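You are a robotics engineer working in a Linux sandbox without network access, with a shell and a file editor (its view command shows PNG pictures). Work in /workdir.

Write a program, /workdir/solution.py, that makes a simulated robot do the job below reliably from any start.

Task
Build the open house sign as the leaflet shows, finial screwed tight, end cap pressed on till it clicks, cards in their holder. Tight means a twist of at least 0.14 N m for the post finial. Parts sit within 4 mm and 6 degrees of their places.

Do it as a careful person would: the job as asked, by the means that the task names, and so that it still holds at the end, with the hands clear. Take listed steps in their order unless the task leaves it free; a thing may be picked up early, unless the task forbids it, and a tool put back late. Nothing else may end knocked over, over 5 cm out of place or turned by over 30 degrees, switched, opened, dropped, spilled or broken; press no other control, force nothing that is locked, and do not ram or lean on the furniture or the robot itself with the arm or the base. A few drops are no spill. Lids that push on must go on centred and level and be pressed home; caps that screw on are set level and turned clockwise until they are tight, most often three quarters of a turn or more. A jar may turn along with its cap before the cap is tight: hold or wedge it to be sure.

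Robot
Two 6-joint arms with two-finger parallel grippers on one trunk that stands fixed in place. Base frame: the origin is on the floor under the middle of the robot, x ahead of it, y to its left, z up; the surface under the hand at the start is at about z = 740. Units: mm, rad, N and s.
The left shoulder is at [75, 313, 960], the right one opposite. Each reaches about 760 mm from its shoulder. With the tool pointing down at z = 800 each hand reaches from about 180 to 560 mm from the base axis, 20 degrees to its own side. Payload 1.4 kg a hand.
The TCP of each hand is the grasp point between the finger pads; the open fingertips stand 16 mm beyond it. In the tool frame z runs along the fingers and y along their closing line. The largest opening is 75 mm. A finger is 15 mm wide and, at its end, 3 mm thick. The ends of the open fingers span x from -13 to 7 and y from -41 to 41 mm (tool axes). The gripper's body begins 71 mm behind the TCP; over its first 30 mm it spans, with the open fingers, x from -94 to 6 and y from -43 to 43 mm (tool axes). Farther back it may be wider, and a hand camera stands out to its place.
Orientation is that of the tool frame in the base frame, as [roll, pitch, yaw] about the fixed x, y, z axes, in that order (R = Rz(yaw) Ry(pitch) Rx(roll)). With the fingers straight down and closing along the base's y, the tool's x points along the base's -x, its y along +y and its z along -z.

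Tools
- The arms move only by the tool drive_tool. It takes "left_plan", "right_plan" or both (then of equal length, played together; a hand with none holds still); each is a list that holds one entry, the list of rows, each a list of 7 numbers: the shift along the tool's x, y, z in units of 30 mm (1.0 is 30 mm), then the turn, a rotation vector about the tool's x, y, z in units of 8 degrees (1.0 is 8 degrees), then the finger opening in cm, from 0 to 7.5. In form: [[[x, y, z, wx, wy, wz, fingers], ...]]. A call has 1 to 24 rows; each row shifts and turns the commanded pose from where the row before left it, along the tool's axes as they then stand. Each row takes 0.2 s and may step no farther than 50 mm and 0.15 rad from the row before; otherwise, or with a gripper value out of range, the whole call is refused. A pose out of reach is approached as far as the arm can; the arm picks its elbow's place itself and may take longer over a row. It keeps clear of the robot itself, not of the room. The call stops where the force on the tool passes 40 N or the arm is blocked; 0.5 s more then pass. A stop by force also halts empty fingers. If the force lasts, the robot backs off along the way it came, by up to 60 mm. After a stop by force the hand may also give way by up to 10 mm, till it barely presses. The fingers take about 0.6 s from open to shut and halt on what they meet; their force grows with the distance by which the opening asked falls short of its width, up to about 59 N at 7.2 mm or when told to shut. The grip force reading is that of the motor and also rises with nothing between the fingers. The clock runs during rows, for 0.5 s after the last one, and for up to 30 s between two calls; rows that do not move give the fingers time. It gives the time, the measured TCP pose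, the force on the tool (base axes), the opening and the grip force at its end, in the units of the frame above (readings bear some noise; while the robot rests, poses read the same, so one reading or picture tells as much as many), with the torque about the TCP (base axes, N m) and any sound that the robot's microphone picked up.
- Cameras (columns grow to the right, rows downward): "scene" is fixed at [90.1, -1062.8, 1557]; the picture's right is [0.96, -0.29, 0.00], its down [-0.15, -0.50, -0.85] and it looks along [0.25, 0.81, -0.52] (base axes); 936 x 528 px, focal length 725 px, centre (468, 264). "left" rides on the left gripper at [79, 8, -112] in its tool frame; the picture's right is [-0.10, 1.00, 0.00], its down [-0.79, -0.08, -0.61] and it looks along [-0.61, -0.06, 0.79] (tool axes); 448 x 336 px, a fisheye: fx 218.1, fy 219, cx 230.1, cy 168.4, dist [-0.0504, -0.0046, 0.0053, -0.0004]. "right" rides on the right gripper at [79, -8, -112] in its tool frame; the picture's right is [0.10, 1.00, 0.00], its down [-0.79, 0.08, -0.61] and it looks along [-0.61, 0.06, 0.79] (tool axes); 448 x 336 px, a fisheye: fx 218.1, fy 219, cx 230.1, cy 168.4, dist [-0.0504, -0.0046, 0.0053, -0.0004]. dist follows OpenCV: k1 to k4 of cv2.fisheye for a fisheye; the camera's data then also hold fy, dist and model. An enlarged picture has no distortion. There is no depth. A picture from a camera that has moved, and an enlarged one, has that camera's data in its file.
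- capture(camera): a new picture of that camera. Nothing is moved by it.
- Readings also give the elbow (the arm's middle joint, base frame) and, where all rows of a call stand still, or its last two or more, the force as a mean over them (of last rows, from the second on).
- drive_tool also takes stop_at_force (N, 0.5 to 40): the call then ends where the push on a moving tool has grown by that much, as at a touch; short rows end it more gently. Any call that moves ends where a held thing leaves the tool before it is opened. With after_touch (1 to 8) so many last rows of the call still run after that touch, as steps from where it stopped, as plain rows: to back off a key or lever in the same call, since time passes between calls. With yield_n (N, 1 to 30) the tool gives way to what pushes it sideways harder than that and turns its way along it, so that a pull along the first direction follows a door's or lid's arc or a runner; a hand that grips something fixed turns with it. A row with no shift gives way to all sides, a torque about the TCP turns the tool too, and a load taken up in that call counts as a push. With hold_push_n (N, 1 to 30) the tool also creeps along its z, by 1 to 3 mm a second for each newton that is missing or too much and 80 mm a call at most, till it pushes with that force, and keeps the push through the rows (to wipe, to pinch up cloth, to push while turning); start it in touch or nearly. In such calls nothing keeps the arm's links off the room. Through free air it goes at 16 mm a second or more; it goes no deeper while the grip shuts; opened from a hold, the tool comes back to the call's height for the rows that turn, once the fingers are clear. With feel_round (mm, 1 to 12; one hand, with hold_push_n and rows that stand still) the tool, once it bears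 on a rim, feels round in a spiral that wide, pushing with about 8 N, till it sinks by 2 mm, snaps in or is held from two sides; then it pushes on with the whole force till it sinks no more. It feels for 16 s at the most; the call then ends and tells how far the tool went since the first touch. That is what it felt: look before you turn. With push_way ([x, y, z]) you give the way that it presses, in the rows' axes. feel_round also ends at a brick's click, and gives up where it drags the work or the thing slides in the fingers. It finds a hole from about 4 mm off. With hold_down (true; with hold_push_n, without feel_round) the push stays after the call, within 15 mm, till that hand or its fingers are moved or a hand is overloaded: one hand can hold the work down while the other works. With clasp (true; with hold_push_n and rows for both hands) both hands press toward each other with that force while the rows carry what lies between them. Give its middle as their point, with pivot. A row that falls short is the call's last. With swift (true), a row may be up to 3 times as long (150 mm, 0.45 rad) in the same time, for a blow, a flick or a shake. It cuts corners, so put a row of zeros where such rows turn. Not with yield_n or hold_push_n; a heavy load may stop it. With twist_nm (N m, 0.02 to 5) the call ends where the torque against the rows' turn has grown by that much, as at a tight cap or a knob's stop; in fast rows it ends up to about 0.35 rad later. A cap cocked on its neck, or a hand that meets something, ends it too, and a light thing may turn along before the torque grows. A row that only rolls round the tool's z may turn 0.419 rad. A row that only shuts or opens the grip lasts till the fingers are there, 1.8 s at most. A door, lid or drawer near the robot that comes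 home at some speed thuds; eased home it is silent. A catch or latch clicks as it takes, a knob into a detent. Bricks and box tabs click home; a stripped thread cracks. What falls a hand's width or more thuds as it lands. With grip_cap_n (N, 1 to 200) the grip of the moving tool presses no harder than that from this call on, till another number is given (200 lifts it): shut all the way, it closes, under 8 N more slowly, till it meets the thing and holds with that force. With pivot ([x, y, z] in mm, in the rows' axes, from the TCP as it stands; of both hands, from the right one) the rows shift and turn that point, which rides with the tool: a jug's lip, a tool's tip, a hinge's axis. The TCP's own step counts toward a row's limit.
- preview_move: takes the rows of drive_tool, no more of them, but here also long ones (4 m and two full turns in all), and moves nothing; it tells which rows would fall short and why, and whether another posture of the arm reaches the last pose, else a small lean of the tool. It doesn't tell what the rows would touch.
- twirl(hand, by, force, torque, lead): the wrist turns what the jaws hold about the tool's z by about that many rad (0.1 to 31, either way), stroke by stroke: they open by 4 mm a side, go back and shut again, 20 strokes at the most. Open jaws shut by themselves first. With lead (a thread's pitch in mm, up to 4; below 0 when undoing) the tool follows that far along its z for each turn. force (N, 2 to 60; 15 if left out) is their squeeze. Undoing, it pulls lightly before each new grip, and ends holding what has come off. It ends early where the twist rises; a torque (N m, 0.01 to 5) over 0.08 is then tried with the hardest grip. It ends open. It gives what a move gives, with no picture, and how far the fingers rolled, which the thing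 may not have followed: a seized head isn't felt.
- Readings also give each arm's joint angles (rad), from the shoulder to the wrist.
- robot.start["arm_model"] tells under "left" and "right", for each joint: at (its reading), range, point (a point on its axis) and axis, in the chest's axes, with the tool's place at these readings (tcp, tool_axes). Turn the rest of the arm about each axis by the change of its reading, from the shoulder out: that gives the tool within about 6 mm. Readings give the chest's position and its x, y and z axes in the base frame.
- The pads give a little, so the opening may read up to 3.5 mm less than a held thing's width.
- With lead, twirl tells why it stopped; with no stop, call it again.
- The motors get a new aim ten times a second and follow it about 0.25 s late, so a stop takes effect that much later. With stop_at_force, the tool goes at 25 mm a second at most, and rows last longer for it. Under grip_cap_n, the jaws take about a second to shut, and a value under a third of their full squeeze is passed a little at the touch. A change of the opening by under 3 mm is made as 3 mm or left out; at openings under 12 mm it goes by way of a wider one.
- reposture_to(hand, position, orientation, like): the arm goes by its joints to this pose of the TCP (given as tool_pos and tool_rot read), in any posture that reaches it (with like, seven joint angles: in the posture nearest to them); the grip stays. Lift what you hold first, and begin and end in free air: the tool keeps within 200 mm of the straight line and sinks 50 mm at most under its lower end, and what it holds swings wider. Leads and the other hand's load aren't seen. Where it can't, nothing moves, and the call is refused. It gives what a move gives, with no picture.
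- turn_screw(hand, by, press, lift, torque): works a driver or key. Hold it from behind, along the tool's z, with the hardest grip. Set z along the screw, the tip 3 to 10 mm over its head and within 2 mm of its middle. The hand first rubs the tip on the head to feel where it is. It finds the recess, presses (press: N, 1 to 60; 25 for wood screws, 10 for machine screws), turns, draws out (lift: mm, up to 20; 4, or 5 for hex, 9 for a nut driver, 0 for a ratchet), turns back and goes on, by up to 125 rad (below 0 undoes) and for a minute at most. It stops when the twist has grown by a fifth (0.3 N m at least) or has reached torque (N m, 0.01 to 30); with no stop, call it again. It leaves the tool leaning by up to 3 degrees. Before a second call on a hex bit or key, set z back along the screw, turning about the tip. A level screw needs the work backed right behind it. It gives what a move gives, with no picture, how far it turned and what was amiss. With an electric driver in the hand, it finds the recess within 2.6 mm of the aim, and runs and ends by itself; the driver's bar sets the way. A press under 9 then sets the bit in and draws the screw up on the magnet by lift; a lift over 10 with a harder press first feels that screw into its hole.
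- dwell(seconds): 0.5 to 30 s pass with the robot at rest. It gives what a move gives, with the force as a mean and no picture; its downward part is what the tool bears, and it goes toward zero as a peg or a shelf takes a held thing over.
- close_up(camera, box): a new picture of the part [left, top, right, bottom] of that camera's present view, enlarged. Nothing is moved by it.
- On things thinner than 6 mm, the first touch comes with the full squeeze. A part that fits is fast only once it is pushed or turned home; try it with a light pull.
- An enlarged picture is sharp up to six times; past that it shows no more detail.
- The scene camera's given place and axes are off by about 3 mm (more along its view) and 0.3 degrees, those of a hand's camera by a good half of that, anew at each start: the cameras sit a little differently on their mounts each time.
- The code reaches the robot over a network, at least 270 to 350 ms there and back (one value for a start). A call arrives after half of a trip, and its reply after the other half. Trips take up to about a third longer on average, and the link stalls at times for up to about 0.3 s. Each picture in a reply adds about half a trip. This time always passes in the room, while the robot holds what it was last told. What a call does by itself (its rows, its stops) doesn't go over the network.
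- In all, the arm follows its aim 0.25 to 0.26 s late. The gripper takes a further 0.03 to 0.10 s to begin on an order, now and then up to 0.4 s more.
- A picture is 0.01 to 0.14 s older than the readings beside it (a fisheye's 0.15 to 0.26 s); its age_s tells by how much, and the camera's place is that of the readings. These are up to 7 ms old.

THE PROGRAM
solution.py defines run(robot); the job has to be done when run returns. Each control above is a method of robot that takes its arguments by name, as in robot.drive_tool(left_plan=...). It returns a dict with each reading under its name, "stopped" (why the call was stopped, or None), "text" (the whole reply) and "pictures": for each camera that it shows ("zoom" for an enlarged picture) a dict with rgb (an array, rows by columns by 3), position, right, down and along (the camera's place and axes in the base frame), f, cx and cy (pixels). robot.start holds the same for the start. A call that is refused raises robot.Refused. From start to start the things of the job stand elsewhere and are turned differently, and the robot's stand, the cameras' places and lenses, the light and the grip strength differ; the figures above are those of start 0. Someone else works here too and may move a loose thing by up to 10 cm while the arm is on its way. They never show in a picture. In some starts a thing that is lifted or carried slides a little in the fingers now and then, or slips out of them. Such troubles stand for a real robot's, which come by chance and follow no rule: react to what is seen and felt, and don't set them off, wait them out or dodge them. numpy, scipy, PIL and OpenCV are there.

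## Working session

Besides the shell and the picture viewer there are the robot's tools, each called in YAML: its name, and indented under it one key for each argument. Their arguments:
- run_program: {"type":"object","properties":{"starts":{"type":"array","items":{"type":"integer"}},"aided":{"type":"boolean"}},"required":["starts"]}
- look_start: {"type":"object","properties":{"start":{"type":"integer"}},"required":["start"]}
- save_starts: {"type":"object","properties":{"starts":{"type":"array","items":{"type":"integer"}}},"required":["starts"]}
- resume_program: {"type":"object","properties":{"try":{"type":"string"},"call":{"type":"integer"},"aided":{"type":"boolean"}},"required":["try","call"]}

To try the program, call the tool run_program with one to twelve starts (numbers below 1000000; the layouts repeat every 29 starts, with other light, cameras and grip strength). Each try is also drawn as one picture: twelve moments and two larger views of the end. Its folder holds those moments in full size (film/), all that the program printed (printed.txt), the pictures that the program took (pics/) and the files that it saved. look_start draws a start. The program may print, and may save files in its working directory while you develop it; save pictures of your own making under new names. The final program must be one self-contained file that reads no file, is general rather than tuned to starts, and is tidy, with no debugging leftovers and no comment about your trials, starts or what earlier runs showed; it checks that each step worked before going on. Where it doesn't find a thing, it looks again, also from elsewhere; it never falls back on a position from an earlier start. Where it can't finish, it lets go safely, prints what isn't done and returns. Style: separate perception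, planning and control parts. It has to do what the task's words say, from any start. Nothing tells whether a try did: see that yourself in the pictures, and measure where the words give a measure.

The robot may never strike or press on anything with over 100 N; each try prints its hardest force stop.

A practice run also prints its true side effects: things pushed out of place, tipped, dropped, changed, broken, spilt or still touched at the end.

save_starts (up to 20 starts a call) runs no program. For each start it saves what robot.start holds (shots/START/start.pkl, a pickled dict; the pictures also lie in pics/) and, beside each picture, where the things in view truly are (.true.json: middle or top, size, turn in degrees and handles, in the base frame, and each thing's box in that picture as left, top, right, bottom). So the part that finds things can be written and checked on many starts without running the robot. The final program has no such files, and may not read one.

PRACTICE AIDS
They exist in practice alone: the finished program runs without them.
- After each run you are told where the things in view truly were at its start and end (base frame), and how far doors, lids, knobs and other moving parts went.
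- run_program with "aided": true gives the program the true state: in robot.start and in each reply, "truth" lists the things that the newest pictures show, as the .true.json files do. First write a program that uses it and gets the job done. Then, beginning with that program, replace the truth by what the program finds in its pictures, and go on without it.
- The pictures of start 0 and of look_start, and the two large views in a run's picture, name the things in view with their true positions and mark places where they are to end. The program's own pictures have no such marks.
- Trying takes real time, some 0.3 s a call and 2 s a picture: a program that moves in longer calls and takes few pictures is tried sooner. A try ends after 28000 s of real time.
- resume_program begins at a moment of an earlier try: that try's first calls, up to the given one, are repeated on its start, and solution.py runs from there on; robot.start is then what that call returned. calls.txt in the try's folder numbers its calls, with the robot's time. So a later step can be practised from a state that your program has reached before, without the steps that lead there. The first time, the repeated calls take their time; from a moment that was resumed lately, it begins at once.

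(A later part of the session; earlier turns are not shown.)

```bash
cd /workdir && ls -la . src exp runs && wc -l src/* exp/*.py && cat src/00_head.py src/10_shape.py
```

```text
.:
total 52
drwxr-xr-x  9 agent agent  4096 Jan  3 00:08 .
drwxr-xr-x 22 root  root   4096 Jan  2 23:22 ..
drwxr-xr-x  2 agent agent  4096 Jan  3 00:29 exp
drwxr-xr-x  2 agent agent  4096 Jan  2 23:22 pics
drwxr-xr-x 16 agent agent  4096 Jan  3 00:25 runs
-rw-r--r--  1 agent agent   737 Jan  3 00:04 sheet.py
drwxr-xr-x 17 agent agent  4096 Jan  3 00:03 shots
-rw-r--r--  1 agent agent 11093 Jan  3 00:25 solution.py
drwxr-xr-x  2 agent agent  4096 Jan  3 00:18 src
drwxr-xr-x  3 agent agent  4096 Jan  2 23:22 start0
drwxr-xr-x  2 agent agent  4096 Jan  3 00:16 v

exp:
total 378332
drwxr-xr-x 2 agent agent      4096 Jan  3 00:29 .
drwxr-xr-x 9 agent agent      4096 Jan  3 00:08 ..
-rw-r--r-- 1 agent agent      1095 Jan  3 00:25 a4.py
-rw-r--r-- 1 agent agent     33762 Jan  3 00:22 ba.pkl
-rw-r--r-- 1 agent agent 387174996 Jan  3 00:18 db.pkl
-rw-r--r-- 1 agent agent       477 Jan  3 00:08 e1.py
-rw-r--r-- 1 agent agent      2287 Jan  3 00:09 e2.py
-rw-r--r-- 1 agent agent       967 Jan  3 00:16 e3.py
-rw-r--r-- 1 agent agent      1907 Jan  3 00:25 e4.py
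-rw-r--r-- 1 agent agent      2931 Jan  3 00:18 g1.py
-rw-r--r-- 1 agent agent      3813 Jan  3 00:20 g2.py
-rw-r--r-- 1 agent agent      1306 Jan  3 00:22 g3.py
-rw-r--r-- 1 agent agent       994 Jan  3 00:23 g4.py
-rw-r--r-- 1 agent agent      1571 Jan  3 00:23 g5.py
-rw-r--r-- 1 agent agent      3061 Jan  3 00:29 g6.py
-rw-r--r-- 1 agent agent       809 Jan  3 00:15 io_.py
-rw-r--r-- 1 agent agent    122397 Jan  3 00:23 kin.pkl
-rw-r--r-- 1 agent agent       778 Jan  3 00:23 plot.py
-rw-r--r-- 1 agent agent      3634 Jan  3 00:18 pm.py
-rw-r--r-- 1 agent agent      2210 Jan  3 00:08 simple.py

runs:
total 64
drwxr-xr-x 16 agent agent 4096 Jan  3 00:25 .
drwxr-xr-x  9 agent agent 4096 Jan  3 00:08 ..
drwxr-xr-x  4 agent agent 4096 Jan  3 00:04 002_start0
drwxr-xr-x  4 agent agent 4096 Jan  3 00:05 003_start5
drwxr-xr-x  4 agent agent 4096 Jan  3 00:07 004_start0
drwxr-xr-x  4 agent agent 4096 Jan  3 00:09 005_start12
drwxr-xr-x  4 agent agent 4096 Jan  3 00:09 005_start14
drwxr-xr-x  4 agent agent 4096 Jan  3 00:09 005_start3
drwxr-xr-x  4 agent agent 4096 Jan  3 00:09 005_start4
drwxr-xr-x  4 agent agent 4096 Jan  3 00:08 005_start5
drwxr-xr-x  4 agent agent 4096 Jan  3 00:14 006_start0
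drwxr-xr-x  4 agent agent 4096 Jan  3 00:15 006_start11
drwxr-xr-x  4 agent agent 4096 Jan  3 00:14 006_start8
drwxr-xr-x  4 agent agent 4096 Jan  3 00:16 007_start8
drwxr-xr-x  4 agent agent 4096 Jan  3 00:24 008_start0
drwxr-xr-x  4 agent agent 4096 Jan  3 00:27 009_start0

src:
total 40
drwxr-xr-x 2 agent agent  4096 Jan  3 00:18 .
drwxr-xr-x 9 agent agent  4096 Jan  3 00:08 ..
-rw-r--r-- 1 agent agent  3530 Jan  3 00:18 00_head.py
-rw-r--r-- 1 agent agent  9913 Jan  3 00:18 10_shape.py
-rw-r--r-- 1 agent agent  3446 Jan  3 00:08 20_kin.py
-rw-r--r-- 1 agent agent 11455 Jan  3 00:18 30_view.py
  122 src/00_head.py
  191 src/10_shape.py
   75 src/20_kin.py
  200 src/30_view.py
   15 exp/a4.py
   11 exp/e1.py
   39 exp/e2.py
   21 exp/e3.py
   31 exp/e4.py
   49 exp/g1.py
   66 exp/g2.py
   16 exp/g3.py
   15 exp/g4.py
   23 exp/g5.py
   36 exp/g6.py
   17 exp/io_.py
   10 exp/plot.py
   53 exp/pm.py
   37 exp/simple.py
 1027 total
"""Builds the open house sign: post, arm, peg, panel, end cap, rider, finial, holder, cards.

The file has five parts: geometry, models, perception, planning and control, followed by the
steps of the job. Lengths are in mm, angles in rad, forces in N; poses are 4 x 4 matrices.
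"""
import itertools

import cv2
import numpy as np
from scipy import ndimage
from scipy.spatial import ConvexHull
from scipy.spatial.transform import Rotation

# ======================================================================================
# Geometry
# ======================================================================================

X, Y, Z = np.eye(3)
DEG = np.pi / 180


def unit(v):
    v = np.asarray(v, float)
    return v / np.maximum(np.linalg.norm(v, axis=-1, keepdims=True), 1e-12)


def norm(v):
    return np.linalg.norm(v, axis=-1)


def dot(a, b):
    return (a * b).sum(-1)


def rot(vector):
    return Rotation.from_rotvec(np.array(vector, float)).as_matrix()


def rotvec(matrix):
    return Rotation.from_matrix(matrix).as_rotvec()


def pose(position=(0, 0, 0), axes=np.eye(3)):
    position, axes = np.asarray(position, float), np.asarray(axes, float)
    out = np.zeros(np.broadcast_shapes(position.shape[:-1], axes.shape[:-2]) + (4, 4))
    out[..., :3, :3], out[..., :3, 3], out[..., 3, 3] = axes, position, 1
    return out


def inv(frame):
    axes = np.swapaxes(frame[..., :3, :3], -1, -2)
    return pose(-(axes @ frame[..., :3, 3:])[..., 0], axes)


def apply(frame, points):
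    """Points given in a frame, in the axes in which that frame is given."""
    points = np.asarray(points, float)
    if frame.ndim == 2:
        return points @ frame[:3, :3].T + frame[:3, 3]
    return points @ np.swapaxes(frame[..., :3, :3], -1, -2) + frame[..., None, :3, 3]


def shifted(frame, step):
    return pose(step) @ frame


def turned(frame, vector, about=None):
    """The frame turned by a rotation vector about a point (its own origin by default)."""
    about = frame[:3, 3] if about is None else np.asarray(about, float)
    return pose(about, rot(vector)) @ pose(-about) @ frame


def nudged(frame, twist):
    return shifted(turned(frame, twist[3:]), twist[:3])


def difference(goal, frame):
    """The twist by which nudged() takes the frame to the goal."""
    return np.r_[goal[:3, 3] - frame[:3, 3], rotvec(goal[:3, :3] @ frame[:3, :3].T)]


def between(start, end, share):
    return nudged(start, share * difference(end, start))


def swing(a, b):
    """The shortest rotation vector that takes direction a to direction b."""
    normal = np.cross(a, b)
    return unit(normal) * np.arctan2(norm(normal), np.dot(a, b))


def wrap(angle):
    return (angle + np.pi) % (2 * np.pi) - np.pi


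def screw(twist):
    """The small motion of a frame for a twist given in its own axes."""
    twist = np.asarray(twist, float)
    return pose(twist[..., :3], rot(twist[..., 3:]))


def unscrew(frame):
    return np.r_[frame[:3, 3], rotvec(frame[:3, :3])]


def adjoint(frame):
    """Takes a twist in a frame's own axes to the axes in which that frame is given."""
    out = np.kron(np.eye(2), frame[:3, :3])
    out[:3, 3:] = np.cross(frame[:3, 3], frame[:3, :3].T).T
    return out


def spread(mm, degrees):
    """A covariance of twists from standard deviations (one for all axes, or one for each)."""
    return np.diag(np.r_[np.ones(3) * mm, np.ones(3) * degrees * DEG] ** 2)


def in_own_axes(frame, covariance):
    back = np.kron(np.eye(2), frame[:3, :3].T)
    return back @ covariance @ back.T


# ======================================================================================
# Models: shapes
# ======================================================================================

GREEN, WHITE, BROWN, TAN, BRASS, TEAL, RED, BLACK, LABEL, ANY = range(10)


def corners(low, high):
    return np.array(list(itertools.product(*zip(low, high))), float)


def circle(count):
    angles = (np.arange(count) + 0.5) * 2 * np.pi / count
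    return np.stack([np.cos(angles), np.sin(angles), 0 * angles], 1)


def carve(low, high, cut_low, cut_high):
    """The boxes that remain of a box when another is cut out of it."""
    if (cut_low >= high).any() or (cut_high <= low).any():
        return [(low, high)]
    low, high, rest = low.copy(), high.copy(), []
    for k in (2, 0, 1):
        if cut_low[k] > low[k]:
            rest.append((low.copy(), np.where(np.arange(3) == k, cut_low, high)))
            low[k] = cut_low[k]
        if cut_high[k] < high[k]:
            rest.append((np.where(np.arange(3) == k, cut_high, low), high.copy()))
            high[k] = cut_high[k]
    return rest


class Shape:
    """A rigid thing: convex solids, which hide and touch, and points on its edges, which are seen.

    An edge point is a row of: place, tangent, the normals of both faces, fillet radius, edge number.
    """

    STEP = 0.8

    def __init__(self):
        self.planes, self.first, self.paints = np.zeros((0, 4)), [], []
        self.vertices, self.edges = np.zeros((0, 3)), np.zeros((0, 14))
        self.rods, self.domes, self.count = [], [], 0

    def solid(self, points, paint):
        planes = np.unique(ConvexHull(points).equations.round(5), axis=0)
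        self.first.append(len(self.planes))
        self.planes = np.vstack([self.planes, planes])
        self.paints.append(paint)
        self.vertices = np.vstack([self.vertices, points])
        self.low, self.high = self.vertices.min(0), self.vertices.max(0)
        self.middle = (self.low + self.high) / 2
        self.radius = norm(self.vertices - self.middle).max()
        return self

    @staticmethod
    def rows(points, tangents, normal_a, normal_b, fillet, number):
        columns = np.broadcast_arrays(points, tangents, normal_a, normal_b)
        return np.hstack([*columns, np.tile([fillet, number], (len(points), 1))])

    def edge(self, points, tangents, normal_a, normal_b, fillet=0.0):
        self.count += 1
        self.edges = np.vstack([self.edges, self.rows(points, tangents, normal_a, normal_b, fillet, self.count)])

    def line(self, start, end, normal_a, normal_b, fillet=0.0):
        way, length = unit(end - start), norm(end - start)
        along = np.arange(fillet + 0.7, length - fillet - 0.5, self.STEP)
        self.edge(start + along[:, None] * way, way, normal_a, normal_b, fillet)

    def block(self, low, high, paint, fillet=0.0, pockets=()):
        """A box; a pocket is a box cut out of it, open where it reaches a face."""
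        low, high = np.array(low, float), np.array(high, float)
        boxes, eye = [(low, high)], np.eye(3)
        for cut in [None, *pockets]:
            ends = np.array([low, high] if cut is None else cut, float)
            for k, a, b in itertools.product(range(3), (0, 1), (0, 1)):
                i, j = (k + 1) % 3, (k + 2) % 3
                open_i, open_j = ends[a, i] == (low, high)[a][i], ends[b, j] == (low, high)[b][j]
                if cut is None or not (open_i and open_j):
                    at = ends[a, i] * eye[i] + ends[b, j] * eye[j]
                    self.line(at + ends[0, k] * eye[k], at + ends[1, k] * eye[k],
                              eye[i] * (1 if open_i == a else -1), eye[j] * (1 if open_j == b else -1),
                              fillet if cut is None else 0.0)
            if cut is not None:
                boxes = [piece for box in boxes for piece in carve(*box, *ends)]
        for box in boxes:
            self.solid(corners(*box), paint)
        return self

    def sticker(self, low, high, paint, normal):
        """A printed rectangle on a face."""
        points = np.unique(corners(low, high), axis=0)
        for a, b in ((0, 1), (1, 3), (3, 2), (2, 0)):
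            self.line(points[a], points[b], normal, normal)
        return self.solid(np.vstack([points - 0.2 * normal, points + 0.02 * normal]), paint)

    def ring(self, frame, radius, normal_a, normal_b, fillet=0.0):
        """A circle round a frame's z; the faces' normals are given as (outward, along z)."""
        out = circle(int(2 * np.pi * radius / self.STEP)) @ frame[:3, :3].T
        axis = frame[:3, 2]
        for arc in np.array_split(out, 4):
            self.edge(frame[:3, 3] + radius * arc, np.cross(axis, arc), normal_a[0] * arc + normal_a[1] * axis,
                      normal_b[0] * arc + normal_b[1] * axis, fillet)
        return self

    def hole(self, at, normal, radius):
        return self.ring(pose(at, rot(swing(Z, normal))), radius, (0, np.sign(normal.sum())), (-1, 0))

    def rod(self, frame, profile, paint, fillet=0.0):
        """A convex turned piece round a frame's z; the profile lists (radius, height) upward."""
        profile = np.array(profile, float)
        steps = unit(np.diff(profile, axis=0))
        normals = [(0, -1), *zip(steps[:, 1], -steps[:, 0]), (0, 1)]
        for k, (radius, height) in enumerate(profile):
            self.ring(frame @ pose(height * Z), radius, normals[k], normals[k + 1], fillet)
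            if k and radius == profile[k - 1, 0]:
                self.rods.append((frame, radius, np.arange(profile[k - 1, 1] + 0.7, height - 0.5, self.STEP)))
        return self.solid(apply(frame, np.vstack([r * circle(14) + h * Z for r, h in profile])), paint)

    def dome(self, centre, radii, paint):
        """An ellipsoid."""
        self.domes.append((np.array(centre, float), np.array(radii, float)))
        globe = [np.cos(a) * circle(12) + np.sin(a) * Z for a in np.linspace(-1.35, 1.35, 7)]
        return self.solid(centre + np.vstack(globe) * radii, paint)

    def wedge(self, points, paint):
        """The convex hull of points, with its sharp edges."""
        hull = ConvexHull(points)
        for a, neighbours in enumerate(hull.neighbors):
            for b in neighbours[neighbours > a]:
                if hull.equations[a, :3] @ hull.equations[b, :3] < 0.9:
                    ends = hull.points[np.intersect1d(hull.simplices[a], hull.simplices[b])]
                    self.line(*ends, hull.equations[a, :3], hull.equations[b, :3])
        return self.solid(hull.points, paint)

    def rims(self, eye):
        """Edge points where the round faces turn away from an eye."""
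        rows = []
        for frame, radius, heights in self.rods:
            seen = apply(inv(frame), eye)
            for side in (-1, 1) if norm(seen[:2]) > radius else ():
                angle = np.arctan2(seen[1], seen[0]) + side * np.arccos(radius / norm(seen[:2]))
                out = frame[:3, :2] @ (np.cos(angle), np.sin(angle))
                points = frame[:3, 3] + radius * out + heights[:, None] * frame[:3, 2]
                sight = unit(eye - points)
                rows.append(self.rows(points, frame[:3, 2], out + sight, out - sight, 0, -1 - len(rows)))
        for centre, radii in self.domes:
            seen = (eye - centre) / radii
            near = min(1 / norm(seen), 1.0)
            around = circle(int(2 * np.pi * radii.max() / self.STEP)) @ rot(swing(Z, unit(seen))).T
            for arc in np.array_split(around, 6):
                out = near * unit(seen) + np.sqrt(1 - near ** 2) * arc
                points, normals = centre + out * radii, unit(out / radii)
                sight = unit(eye - points)
                rows.append(self.rows(points, np.cross(normals, sight), normals + sight, normals - sight, 0,
                                      -1 - len(rows)))
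        return rows

    def outline(self, eye):
        """Edge points that face an eye: places as if sharp, true places, tangents, blur and edge numbers."""
        rows = np.vstack([self.edges, *self.rims(eye)])
        sight = unit(eye - rows[:, :3])
        facing = np.stack([dot(rows[:, 6:9], sight), dot(rows[:, 9:12], sight)])
        keep = facing.max(0) > 0.02
        rows, sight, crease = rows[keep], sight[keep], facing.min(0)[keep] > 0.02
        sharp, tangents, both, fillet = rows[:, :3], rows[:, 3:6], rows[:, 6:9] + rows[:, 9:12], rows[:, 12:13]
        out = unit(np.cross(tangents, sight))
        out = np.where(crease[:, None], unit(both), out * np.sign(dot(out, both))[:, None])
        return sharp, sharp + fillet * (out - both), tangents, fillet[:, 0] * np.where(crease, 0.4, 0.06), rows[:, 13]

    def cast(self, eye, rays):
        """How far unit rays from an eye go till they hit the shape, and the paint there."""
        far, paint = np.full(len(rays), np.inf), np.full(len(rays), ANY)
        with np.errstate(divide="ignore", invalid="ignore"):
            a, b = (self.low - eye) / rays, (self.high - eye) / rays
            near = np.flatnonzero(np.maximum(np.minimum(a, b).max(1), 0) < np.maximum(a, b).min(1))
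            if len(near):
                slope = self.planes[:, :3] @ rays[near].T
                cross = -(self.planes[:, :3] @ eye + self.planes[:, 3] + 0.04)[:, None] / slope
                enter = np.maximum.reduceat(np.where(slope < 0, cross, -np.inf), self.first)
                leave = np.minimum.reduceat(np.where(slope >= 0, cross, np.inf), self.first)
                enter[~((enter < leave) & (enter > 0))] = np.inf
                far[near], paint[near] = enter.min(0), np.array(self.paints)[enter.argmin(0)]
        return far, paint

    def distance(self, points):
        """A lower bound of the distance from points to the shape; below 0 inside it."""
        heights = self.planes[:, :3] @ points.T + self.planes[:, 3:]
        return np.maximum.reduceat(heights, self.first).min(0)
```

```bash
cd /workdir && cat src/20_kin.py src/30_view.py
```

```text
# ======================================================================================
# Models: the robot
# ======================================================================================

SIDES = ("left", "right")
TOOL_HOME = np.array([[0.0, 0, 1], [0, 1, 0], [-1, 0, 0]])


def axis_turns(axis, angles):
    i, j = (axis + 1) % 3, (axis + 2) % 3
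    out = np.zeros(np.shape(angles) + (3, 3))
    out[..., axis, axis] = 1
    out[..., i, i] = out[..., j, j] = np.cos(angles)
    out[..., j, i] = np.sin(angles)
    out[..., i, j] = -out[..., j, i]
    return out


class Kinematics:
    """One arm. Its six angles are zero with the upper arm upright and the tool pointing ahead."""

    AXES = (2, 1, 1, 1, 2, 0)
    LINKS = np.array([[0, 0, 0], [20, 0, 0], [0, 0, 264], [245, 0, 60], [74, 0, 0], [0, 0, 0]], float)
    TOOL = pose((166.3, 0, -44), TOOL_HOME)
    READ_ZERO = np.array([0, 0, np.pi / 2, 0, np.pi / 2, 0])
    READ_INDEX = [0, 1, 3, 4, 5, 6]

    def __init__(self, side, start):
        model = start["arm_model"][side]
        mirror = -1 if side == "left" else 1
        self.signs = np.array([mirror, 1, 1, 1, -mirror, mirror])
        self.origin = np.array(start["chest position"]) + np.array(model["point"][0]) * (1, 1, 0)
        ends = (np.array(model["range"])[self.READ_INDEX].T - self.READ_ZERO) * self.signs
        self.low, self.high = ends.min(0), ends.max(0)

    def frames(self, q):
        """The frames of the six links and of the tool."""
        q = np.asarray(q, float)
        frame, out = pose(self.origin), []
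        for j, axis in enumerate(self.AXES):
            frame = frame @ pose(self.LINKS[j], axis_turns(axis, q[..., j]))
            out.append(frame)
        return out + [frame @ self.TOOL]

    def tool(self, q):
        return self.frames(q)[-1]

    def jacobian(self, q):
        """The tool's twist (shift of the TCP, then turn) for a unit turn of each joint."""
        frames = self.frames(q)
        axes = np.array([f[:3, a] for f, a in zip(frames, self.AXES)])
        levers = np.array([frames[-1][:3, 3] - f[:3, 3] for f in frames[:6]])
        return np.vstack([np.cross(axes, levers).T, axes.T])

    def solve(self, tool):
        """Joint angles for tool poses, and the room left to the nearest limit (below 0: out of reach)."""
        wrist = tool @ inv(self.TOOL)
        at = wrist[..., :3, 3] - self.origin
        yaw = np.arctan2(at[..., 1], at[..., 0])
        axes = axis_turns(2, -yaw) @ wrist[..., :3, :3]
        pitch = np.arctan2(-axes[..., 2, 0], axes[..., 0, 0])
        bend = np.arcsin(np.clip(axes[..., 1, 0], -1, 1))
        roll = np.arctan2(-axes[..., 1, 2], axes[..., 1, 1])
        out = np.hypot(at[..., 0], at[..., 1]) - self.LINKS[1, 0] - self.LINKS[4, 0] * np.cos(pitch)
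        up = at[..., 2] + self.LINKS[4, 0] * np.sin(pitch)
        upper, fore = self.LINKS[2, 2], norm(self.LINKS[3])
        cosine = (out ** 2 + up ** 2 - upper ** 2 - fore ** 2) / (2 * upper * fore)
        fold = np.arccos(np.clip(cosine, -1, 1))
        shoulder = np.arctan2(out, up) - np.arctan2(fore * np.sin(fold), upper + fore * np.cos(fold))
        elbow = fold - np.arctan2(self.LINKS[3, 0], self.LINKS[3, 2])
        q = np.stack([yaw, shoulder, elbow, wrap(pitch - shoulder - elbow), bend, roll], -1)
        room = np.minimum(q - self.low, self.high - q).min(-1)
        return q, np.minimum(room, np.where(cosine < 1, fold - 0.3, 0.7 - cosine))


# ======================================================================================
# Perception: pictures and colours
# ======================================================================================

# For each paint: its log red/green and log blue/green beyond those of the table (mean and
# covariance), and the range of its brightness as a multiple of the table's.
PALETTE = {
    GREEN: ((0.0, 0.0), (0.03, 0.04, 0.0), (0.3, 1.6)),
    WHITE: ((0.15, 0.14), (0.06, 0.06, 0.5), (0.6, 4.0)),
    BROWN: ((0.5, -0.1), (0.12, 0.1, -0.3), (0.15, 1.2)),
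    TAN: ((0.4, -0.35), (0.08, 0.15, -0.3), (0.3, 2.2)),
    BRASS: ((0.4, -0.7), (0.12, 0.25, -0.3), (0.3, 2.5)),
    TEAL: ((-0.35, 0.25), (0.25, 0.12, -0.5), (0.2, 1.4)),
    RED: ((1.2, 0.05), (0.3, 0.12, 0.0), (0.3, 1.5)),
    BLACK: ((0.15, 0.22), (0.08, 0.08, 0.3), (0.1, 0.8)),
    LABEL: ((0.3, -0.35), (0.06, 0.12, -0.3), (0.7, 2.5)),
}


def tone(rgb):
    """Log red/green, log blue/green and log brightness."""
    logs = np.log(rgb + np.float32(4))
    return np.stack([logs[..., 0] - logs[..., 1], logs[..., 2] - logs[..., 1], np.log(rgb.mean(-1) + 4)], -1)


class Picture:
    """A picture with its lens; points are given in the camera's frame."""

    def __init__(self, data, table_tone=None):
        self.rgb = np.asarray(data["rgb"], np.float32)
        self.size = np.array(self.rgb.shape[1::-1])
        self.focal = np.array([data["f"], data.get("fy", data["f"])])
        self.centre = np.array([data["cx"], data["cy"]]) - 0.5
        self.bulge = np.r_[data["dist"][::-1], 1] if data.get("model") == "fisheye" else None
        self.read_pose = pose(data["position"], Rotation.from_matrix(
            np.array([data["right"], data["down"], data["along"]]).T).as_matrix())
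        self.table_tone = self.find_table_tone(table_tone)

    def find_table_tone(self, expected):
        """The tone of the green table top, against which the other colours are judged."""
        tones = tone(cv2.resize(self.rgb, None, fx=0.2, fy=0.2, interpolation=cv2.INTER_AREA)).reshape(-1, 3)
        tones = tones[tones[:, 2] > min(np.log(45), np.median(tones[:, 2]) - 0.01)]
        if expected is None:
            greenness = -1.5 * tones[:, 0] - 0.5 * tones[:, 1] - np.abs(tones[:, 0] - tones[:, 1]) / 4
            expected = np.median(tones[greenness >= np.percentile(greenness, 92)], 0)
        green = norm(tones[:, :2] - expected[:2]) < 0.06
        if green.mean() < 0.04:
            return np.r_[expected[:2], np.log(105)]
        return np.r_[np.median(tones[green, :2], 0), np.percentile(tones[green, 2], 65)]

    def likeness(self, rgb, paints):
        """From 0 to 1: how well colours agree with paints."""
        table = np.array([np.concatenate(PALETTE[p]) for p in range(ANY)] + [[0, 0, 99, 99, 0, 1e-3, 1e3]], np.float32)
        mean_a, mean_b, wide_a, wide_b, tie, darkest, brightest = np.moveaxis(table[paints], -1, 0)
        tones = tone(rgb) - self.table_tone.astype(np.float32)
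        a, b = (tones[..., 0] - mean_a) / wide_a, (tones[..., 1] - mean_b) / wide_b
        shade = np.maximum(np.maximum(np.log(darkest) - tones[..., 2], tones[..., 2] - np.log(brightest)), 0)
        misfit = (a * a + b * b - 2 * tie * a * b) / (1 - tie * tie) + (shade / 0.12) ** 2
        return 1 / (1 + (misfit / 9) ** 2)

    def project(self, points):
        if self.bulge is None:
            flat = points[..., :2] / np.maximum(points[..., 2:], 1e-3)
        else:
            angle = np.arctan2(norm(points[..., :2]), points[..., 2])
            flat = unit(points[..., :2]) * (angle * np.polyval(self.bulge, np.minimum(angle, 1.6) ** 2))[..., None]
        return flat * self.focal + self.centre

    def rays(self, pixels):
        flat = (pixels - self.centre) / self.focal
        if self.bulge is None:
            return unit(np.concatenate([flat, np.ones_like(flat[..., :1])], -1))
        angles = np.linspace(0, 1.6, 200)
        angle = np.interp(norm(flat), angles * np.polyval(self.bulge, angles ** 2), angles)[..., None]
        return np.concatenate([unit(flat) * np.sin(angle), np.cos(angle)], -1)

    def shows(self, pixels, margin=4):
        inside = ((pixels > margin) & (pixels < self.size - 1 - margin)).all(-1)
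        return inside if self.bulge is None else inside & (norm((pixels - self.centre) / self.focal) < 0.98)

    def colours(self, pixels):
        """The colours at an array (rows by columns by 2) of pixels."""
        return cv2.remap(self.rgb, pixels.astype(np.float32), None, cv2.INTER_LINEAR, borderMode=cv2.BORDER_REPLICATE)


def cast(things, rays):
    """Distance and paint of the first hit along rays; things are (shape, pose in the camera's frame)."""
    far, paint = np.full(len(rays), np.inf), np.full(len(rays), ANY)
    for shape, frame in things:
        reach, colour = shape.cast(inv(frame)[:3, 3], rays @ frame[:3, :3])
        paint, far = np.where(reach < far, colour, paint), np.minimum(far, reach)
    return far, paint


# ======================================================================================
# Perception: fitting a shape's edges to pictures
# ======================================================================================

class Probes:
    """The visible edge points of a shape, each with the picture's best edges across it.

    gain: how far each point moves across its edge (pixels) for a twist of the shape.
    offsets, merits: where the candidate edges lie and how well they suit (0 to 1).
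    """

    CANDIDATES = 4

    def __init__(self, picture, shape, frame, others, covariance, most):
        sharp, points, tangents, blur, numbers = shape.outline(inv(frame)[:3, 3])
        seen = apply(frame, points)
        pixels = picture.project(seen)
        along = picture.project(apply(frame, points + shape.STEP * tangents)) - pixels
        length = norm(along) * (picture.shows(pixels) & (seen[:, 2] > 20))
        self.spacing = max(3.0, length.sum() / most)
        pick = np.flatnonzero(np.diff(np.floor(np.cumsum(length) / self.spacing), prepend=0) > 0)
        sharp = apply(frame, sharp[pick])
        across = unit(along[pick]) @ np.array([[0, 1], [-1, 0]])
        slopes = np.stack([dot(picture.project(seen[pick] + 0.1 * axis) - pixels[pick], across) / 0.1
                           for axis in np.eye(3)], -1)
        aside = unit(slopes) * np.maximum(0.9, 2 / np.maximum(norm(slopes), 0.1))[:, None]
        far, paint = cast([(shape, frame), *others], unit(np.vstack([sharp, sharp - aside, sharp + aside])))
        far, paint = far.reshape(3, -1), paint.reshape(3, -1)
        free = (far[0] > norm(sharp) - 0.6) & (far[1:].min(0) > norm(sharp) - 25)
        pick, slopes = pick[free], slopes[free]
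        self.count = len(pick)
        self.pixels, self.across, self.paints, self.numbers = pixels[pick], across[free], paint[1:, free], numbers[pick]
        own = slopes @ frame[:3, :3]
        self.gain = np.hstack([own, np.cross(points[pick], own)])
        self.plain = self.paints[0] != self.paints[1]
        self.noise = np.hypot(np.where(self.plain, 0.4, 0.55), norm(slopes) * np.hypot(blur[pick], 0.08))
        self.pick = pick
        if self.count:
            doubt = np.sqrt(np.maximum(dot(self.gain @ covariance, self.gain), 0))
            self.search(picture, int(np.clip(3 * np.percentile(doubt, 90) + 4, 6, 90)))

    def search(self, picture, reach):
        steps = np.arange(-reach - 4, reach + 5)
        line = self.pixels[:, None] + steps[:, None] * self.across[:, None]
        along = self.across[:, None] @ np.array([[0, -1.3], [1.3, 0]])
        before, middle, after = (picture.colours(line + k * along) for k in (-1, 0, 1))
        profile = (before + middle + after) / 3
        slope = norm(ndimage.gaussian_filter1d(profile, 0.9, axis=1, order=1))
        sideways = norm(ndimage.uniform_filter1d(after - before, 3, axis=1)) / 2.6
        contrast = slope / (profile.mean(-1) + 40)
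        merit = contrast ** 2 / (contrast ** 2 + 0.025 ** 2) / (1 + (sideways / (0.45 * slope + 0.3)) ** 4)
        smooth = ndimage.uniform_filter1d(profile, 2, axis=1)
        left, top, right = slope[:, 3:-5], slope[:, 4:-4], slope[:, 5:-3]
        merit = merit[:, 4:-4] * ((top > left) & (top >= right)) * picture.shows(line[:, 4:-4], 2)
        merit *= top / (ndimage.maximum_filter1d(top, 7, axis=1) + 1e-6)
        for colours, paints in ((smooth[:, 2:-6], self.paints[0]), (smooth[:, 7:-1], self.paints[1])):
            merit *= 0.15 + 0.85 * picture.likeness(colours, paints[:, None])
        peaks = steps[4:-4] + np.clip(0.5 * (right - left) / np.maximum(2 * top - left - right, 1e-6), -0.5, 0.5)
        best = np.argsort(-merit * (1 - 0.3 * np.abs(steps[4:-4]) / reach), axis=1)[:, :self.CANDIDATES]
        self.offsets, self.merits = np.take_along_axis(peaks, best, 1), np.take_along_axis(merit, best, 1)

    def pull(self, moves, slack):
        """For moves of the points (pixels): the support that each finds, and the way to that edge."""
        gaps = self.offsets - moves[..., None]
        support = self.merits * np.exp(-0.5 * gaps ** 2 / (slack ** 2 + (2 * self.noise[:, None]) ** 2))
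        best = support.argmax(-1)[..., None]
        return np.take_along_axis(support, best, -1)[..., 0], np.take_along_axis(gaps, best, -1)[..., 0]

    def weights(self):
        """Inverse variances; points of one edge share much of their error."""
        _, edge, counts = np.unique(self.numbers, return_inverse=True, return_counts=True)
        return 1 / (self.noise ** 2 * (1 + counts[edge] / 4))

    def best_twist(self, mean, covariance):
        """The best supported twist, climbing from many guesses drawn from a Gaussian belief."""
        values, vectors = np.linalg.eigh(covariance)
        root = vectors * np.sqrt(np.maximum(values, 0))
        gain, start, weights = self.gain @ root, self.gain @ mean, self.weights()
        worth = np.where(self.plain, 1.0, 0.6)
        worth *= min(1.0, 80 / worth.sum())

        def fittest(guesses, slack, count):
            scores = self.pull(start + guesses @ gain.T, slack)[0] @ worth - 0.5 * dot(guesses, guesses)
            return guesses[np.argsort(-scores)[:count]]

        doubt = np.sqrt(dot(gain, gain).mean())
        guesses, slack = np.linalg.lstsq(root, -mean, rcond=1e-6)[0][None], min(doubt / 4, 10.0)
        if doubt > 1:
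            drawn = np.random.default_rng(0).normal(size=(int(min(60 * doubt, 1500)), 6))
            guesses = np.vstack([guesses, fittest(drawn * np.linspace(0.5, 1.4, len(drawn))[:, None], slack, 24)])
        for slack in [*np.geomspace(slack + 0.5, 0.5, 10), 0, 0]:
            support, gaps = self.pull(start + guesses @ gain.T, slack)
            weighted = gain.T * (support * weights / (1 + (slack / 4 / self.noise) ** 2))[:, None]
            guesses = guesses + np.linalg.solve(weighted @ gain + np.eye(6),
                                                weighted @ gaps[..., None] - guesses[..., None])[..., 0]
        return mean + root @ fittest(guesses, 0, 1)[0]

    def evidence(self, twist, slack=0.0):
        """Information matrix and vector of the edges found near a twist, and the share that is found."""
        moves = self.gain @ twist
        support, gaps = self.pull(moves, slack)
        weighted = self.gain.T * (support * self.weights())
        worth = np.where(self.plain, 1.0, 0.3)
        return weighted @ self.gain, weighted @ (moves + gaps), support @ worth / worth.sum()
```

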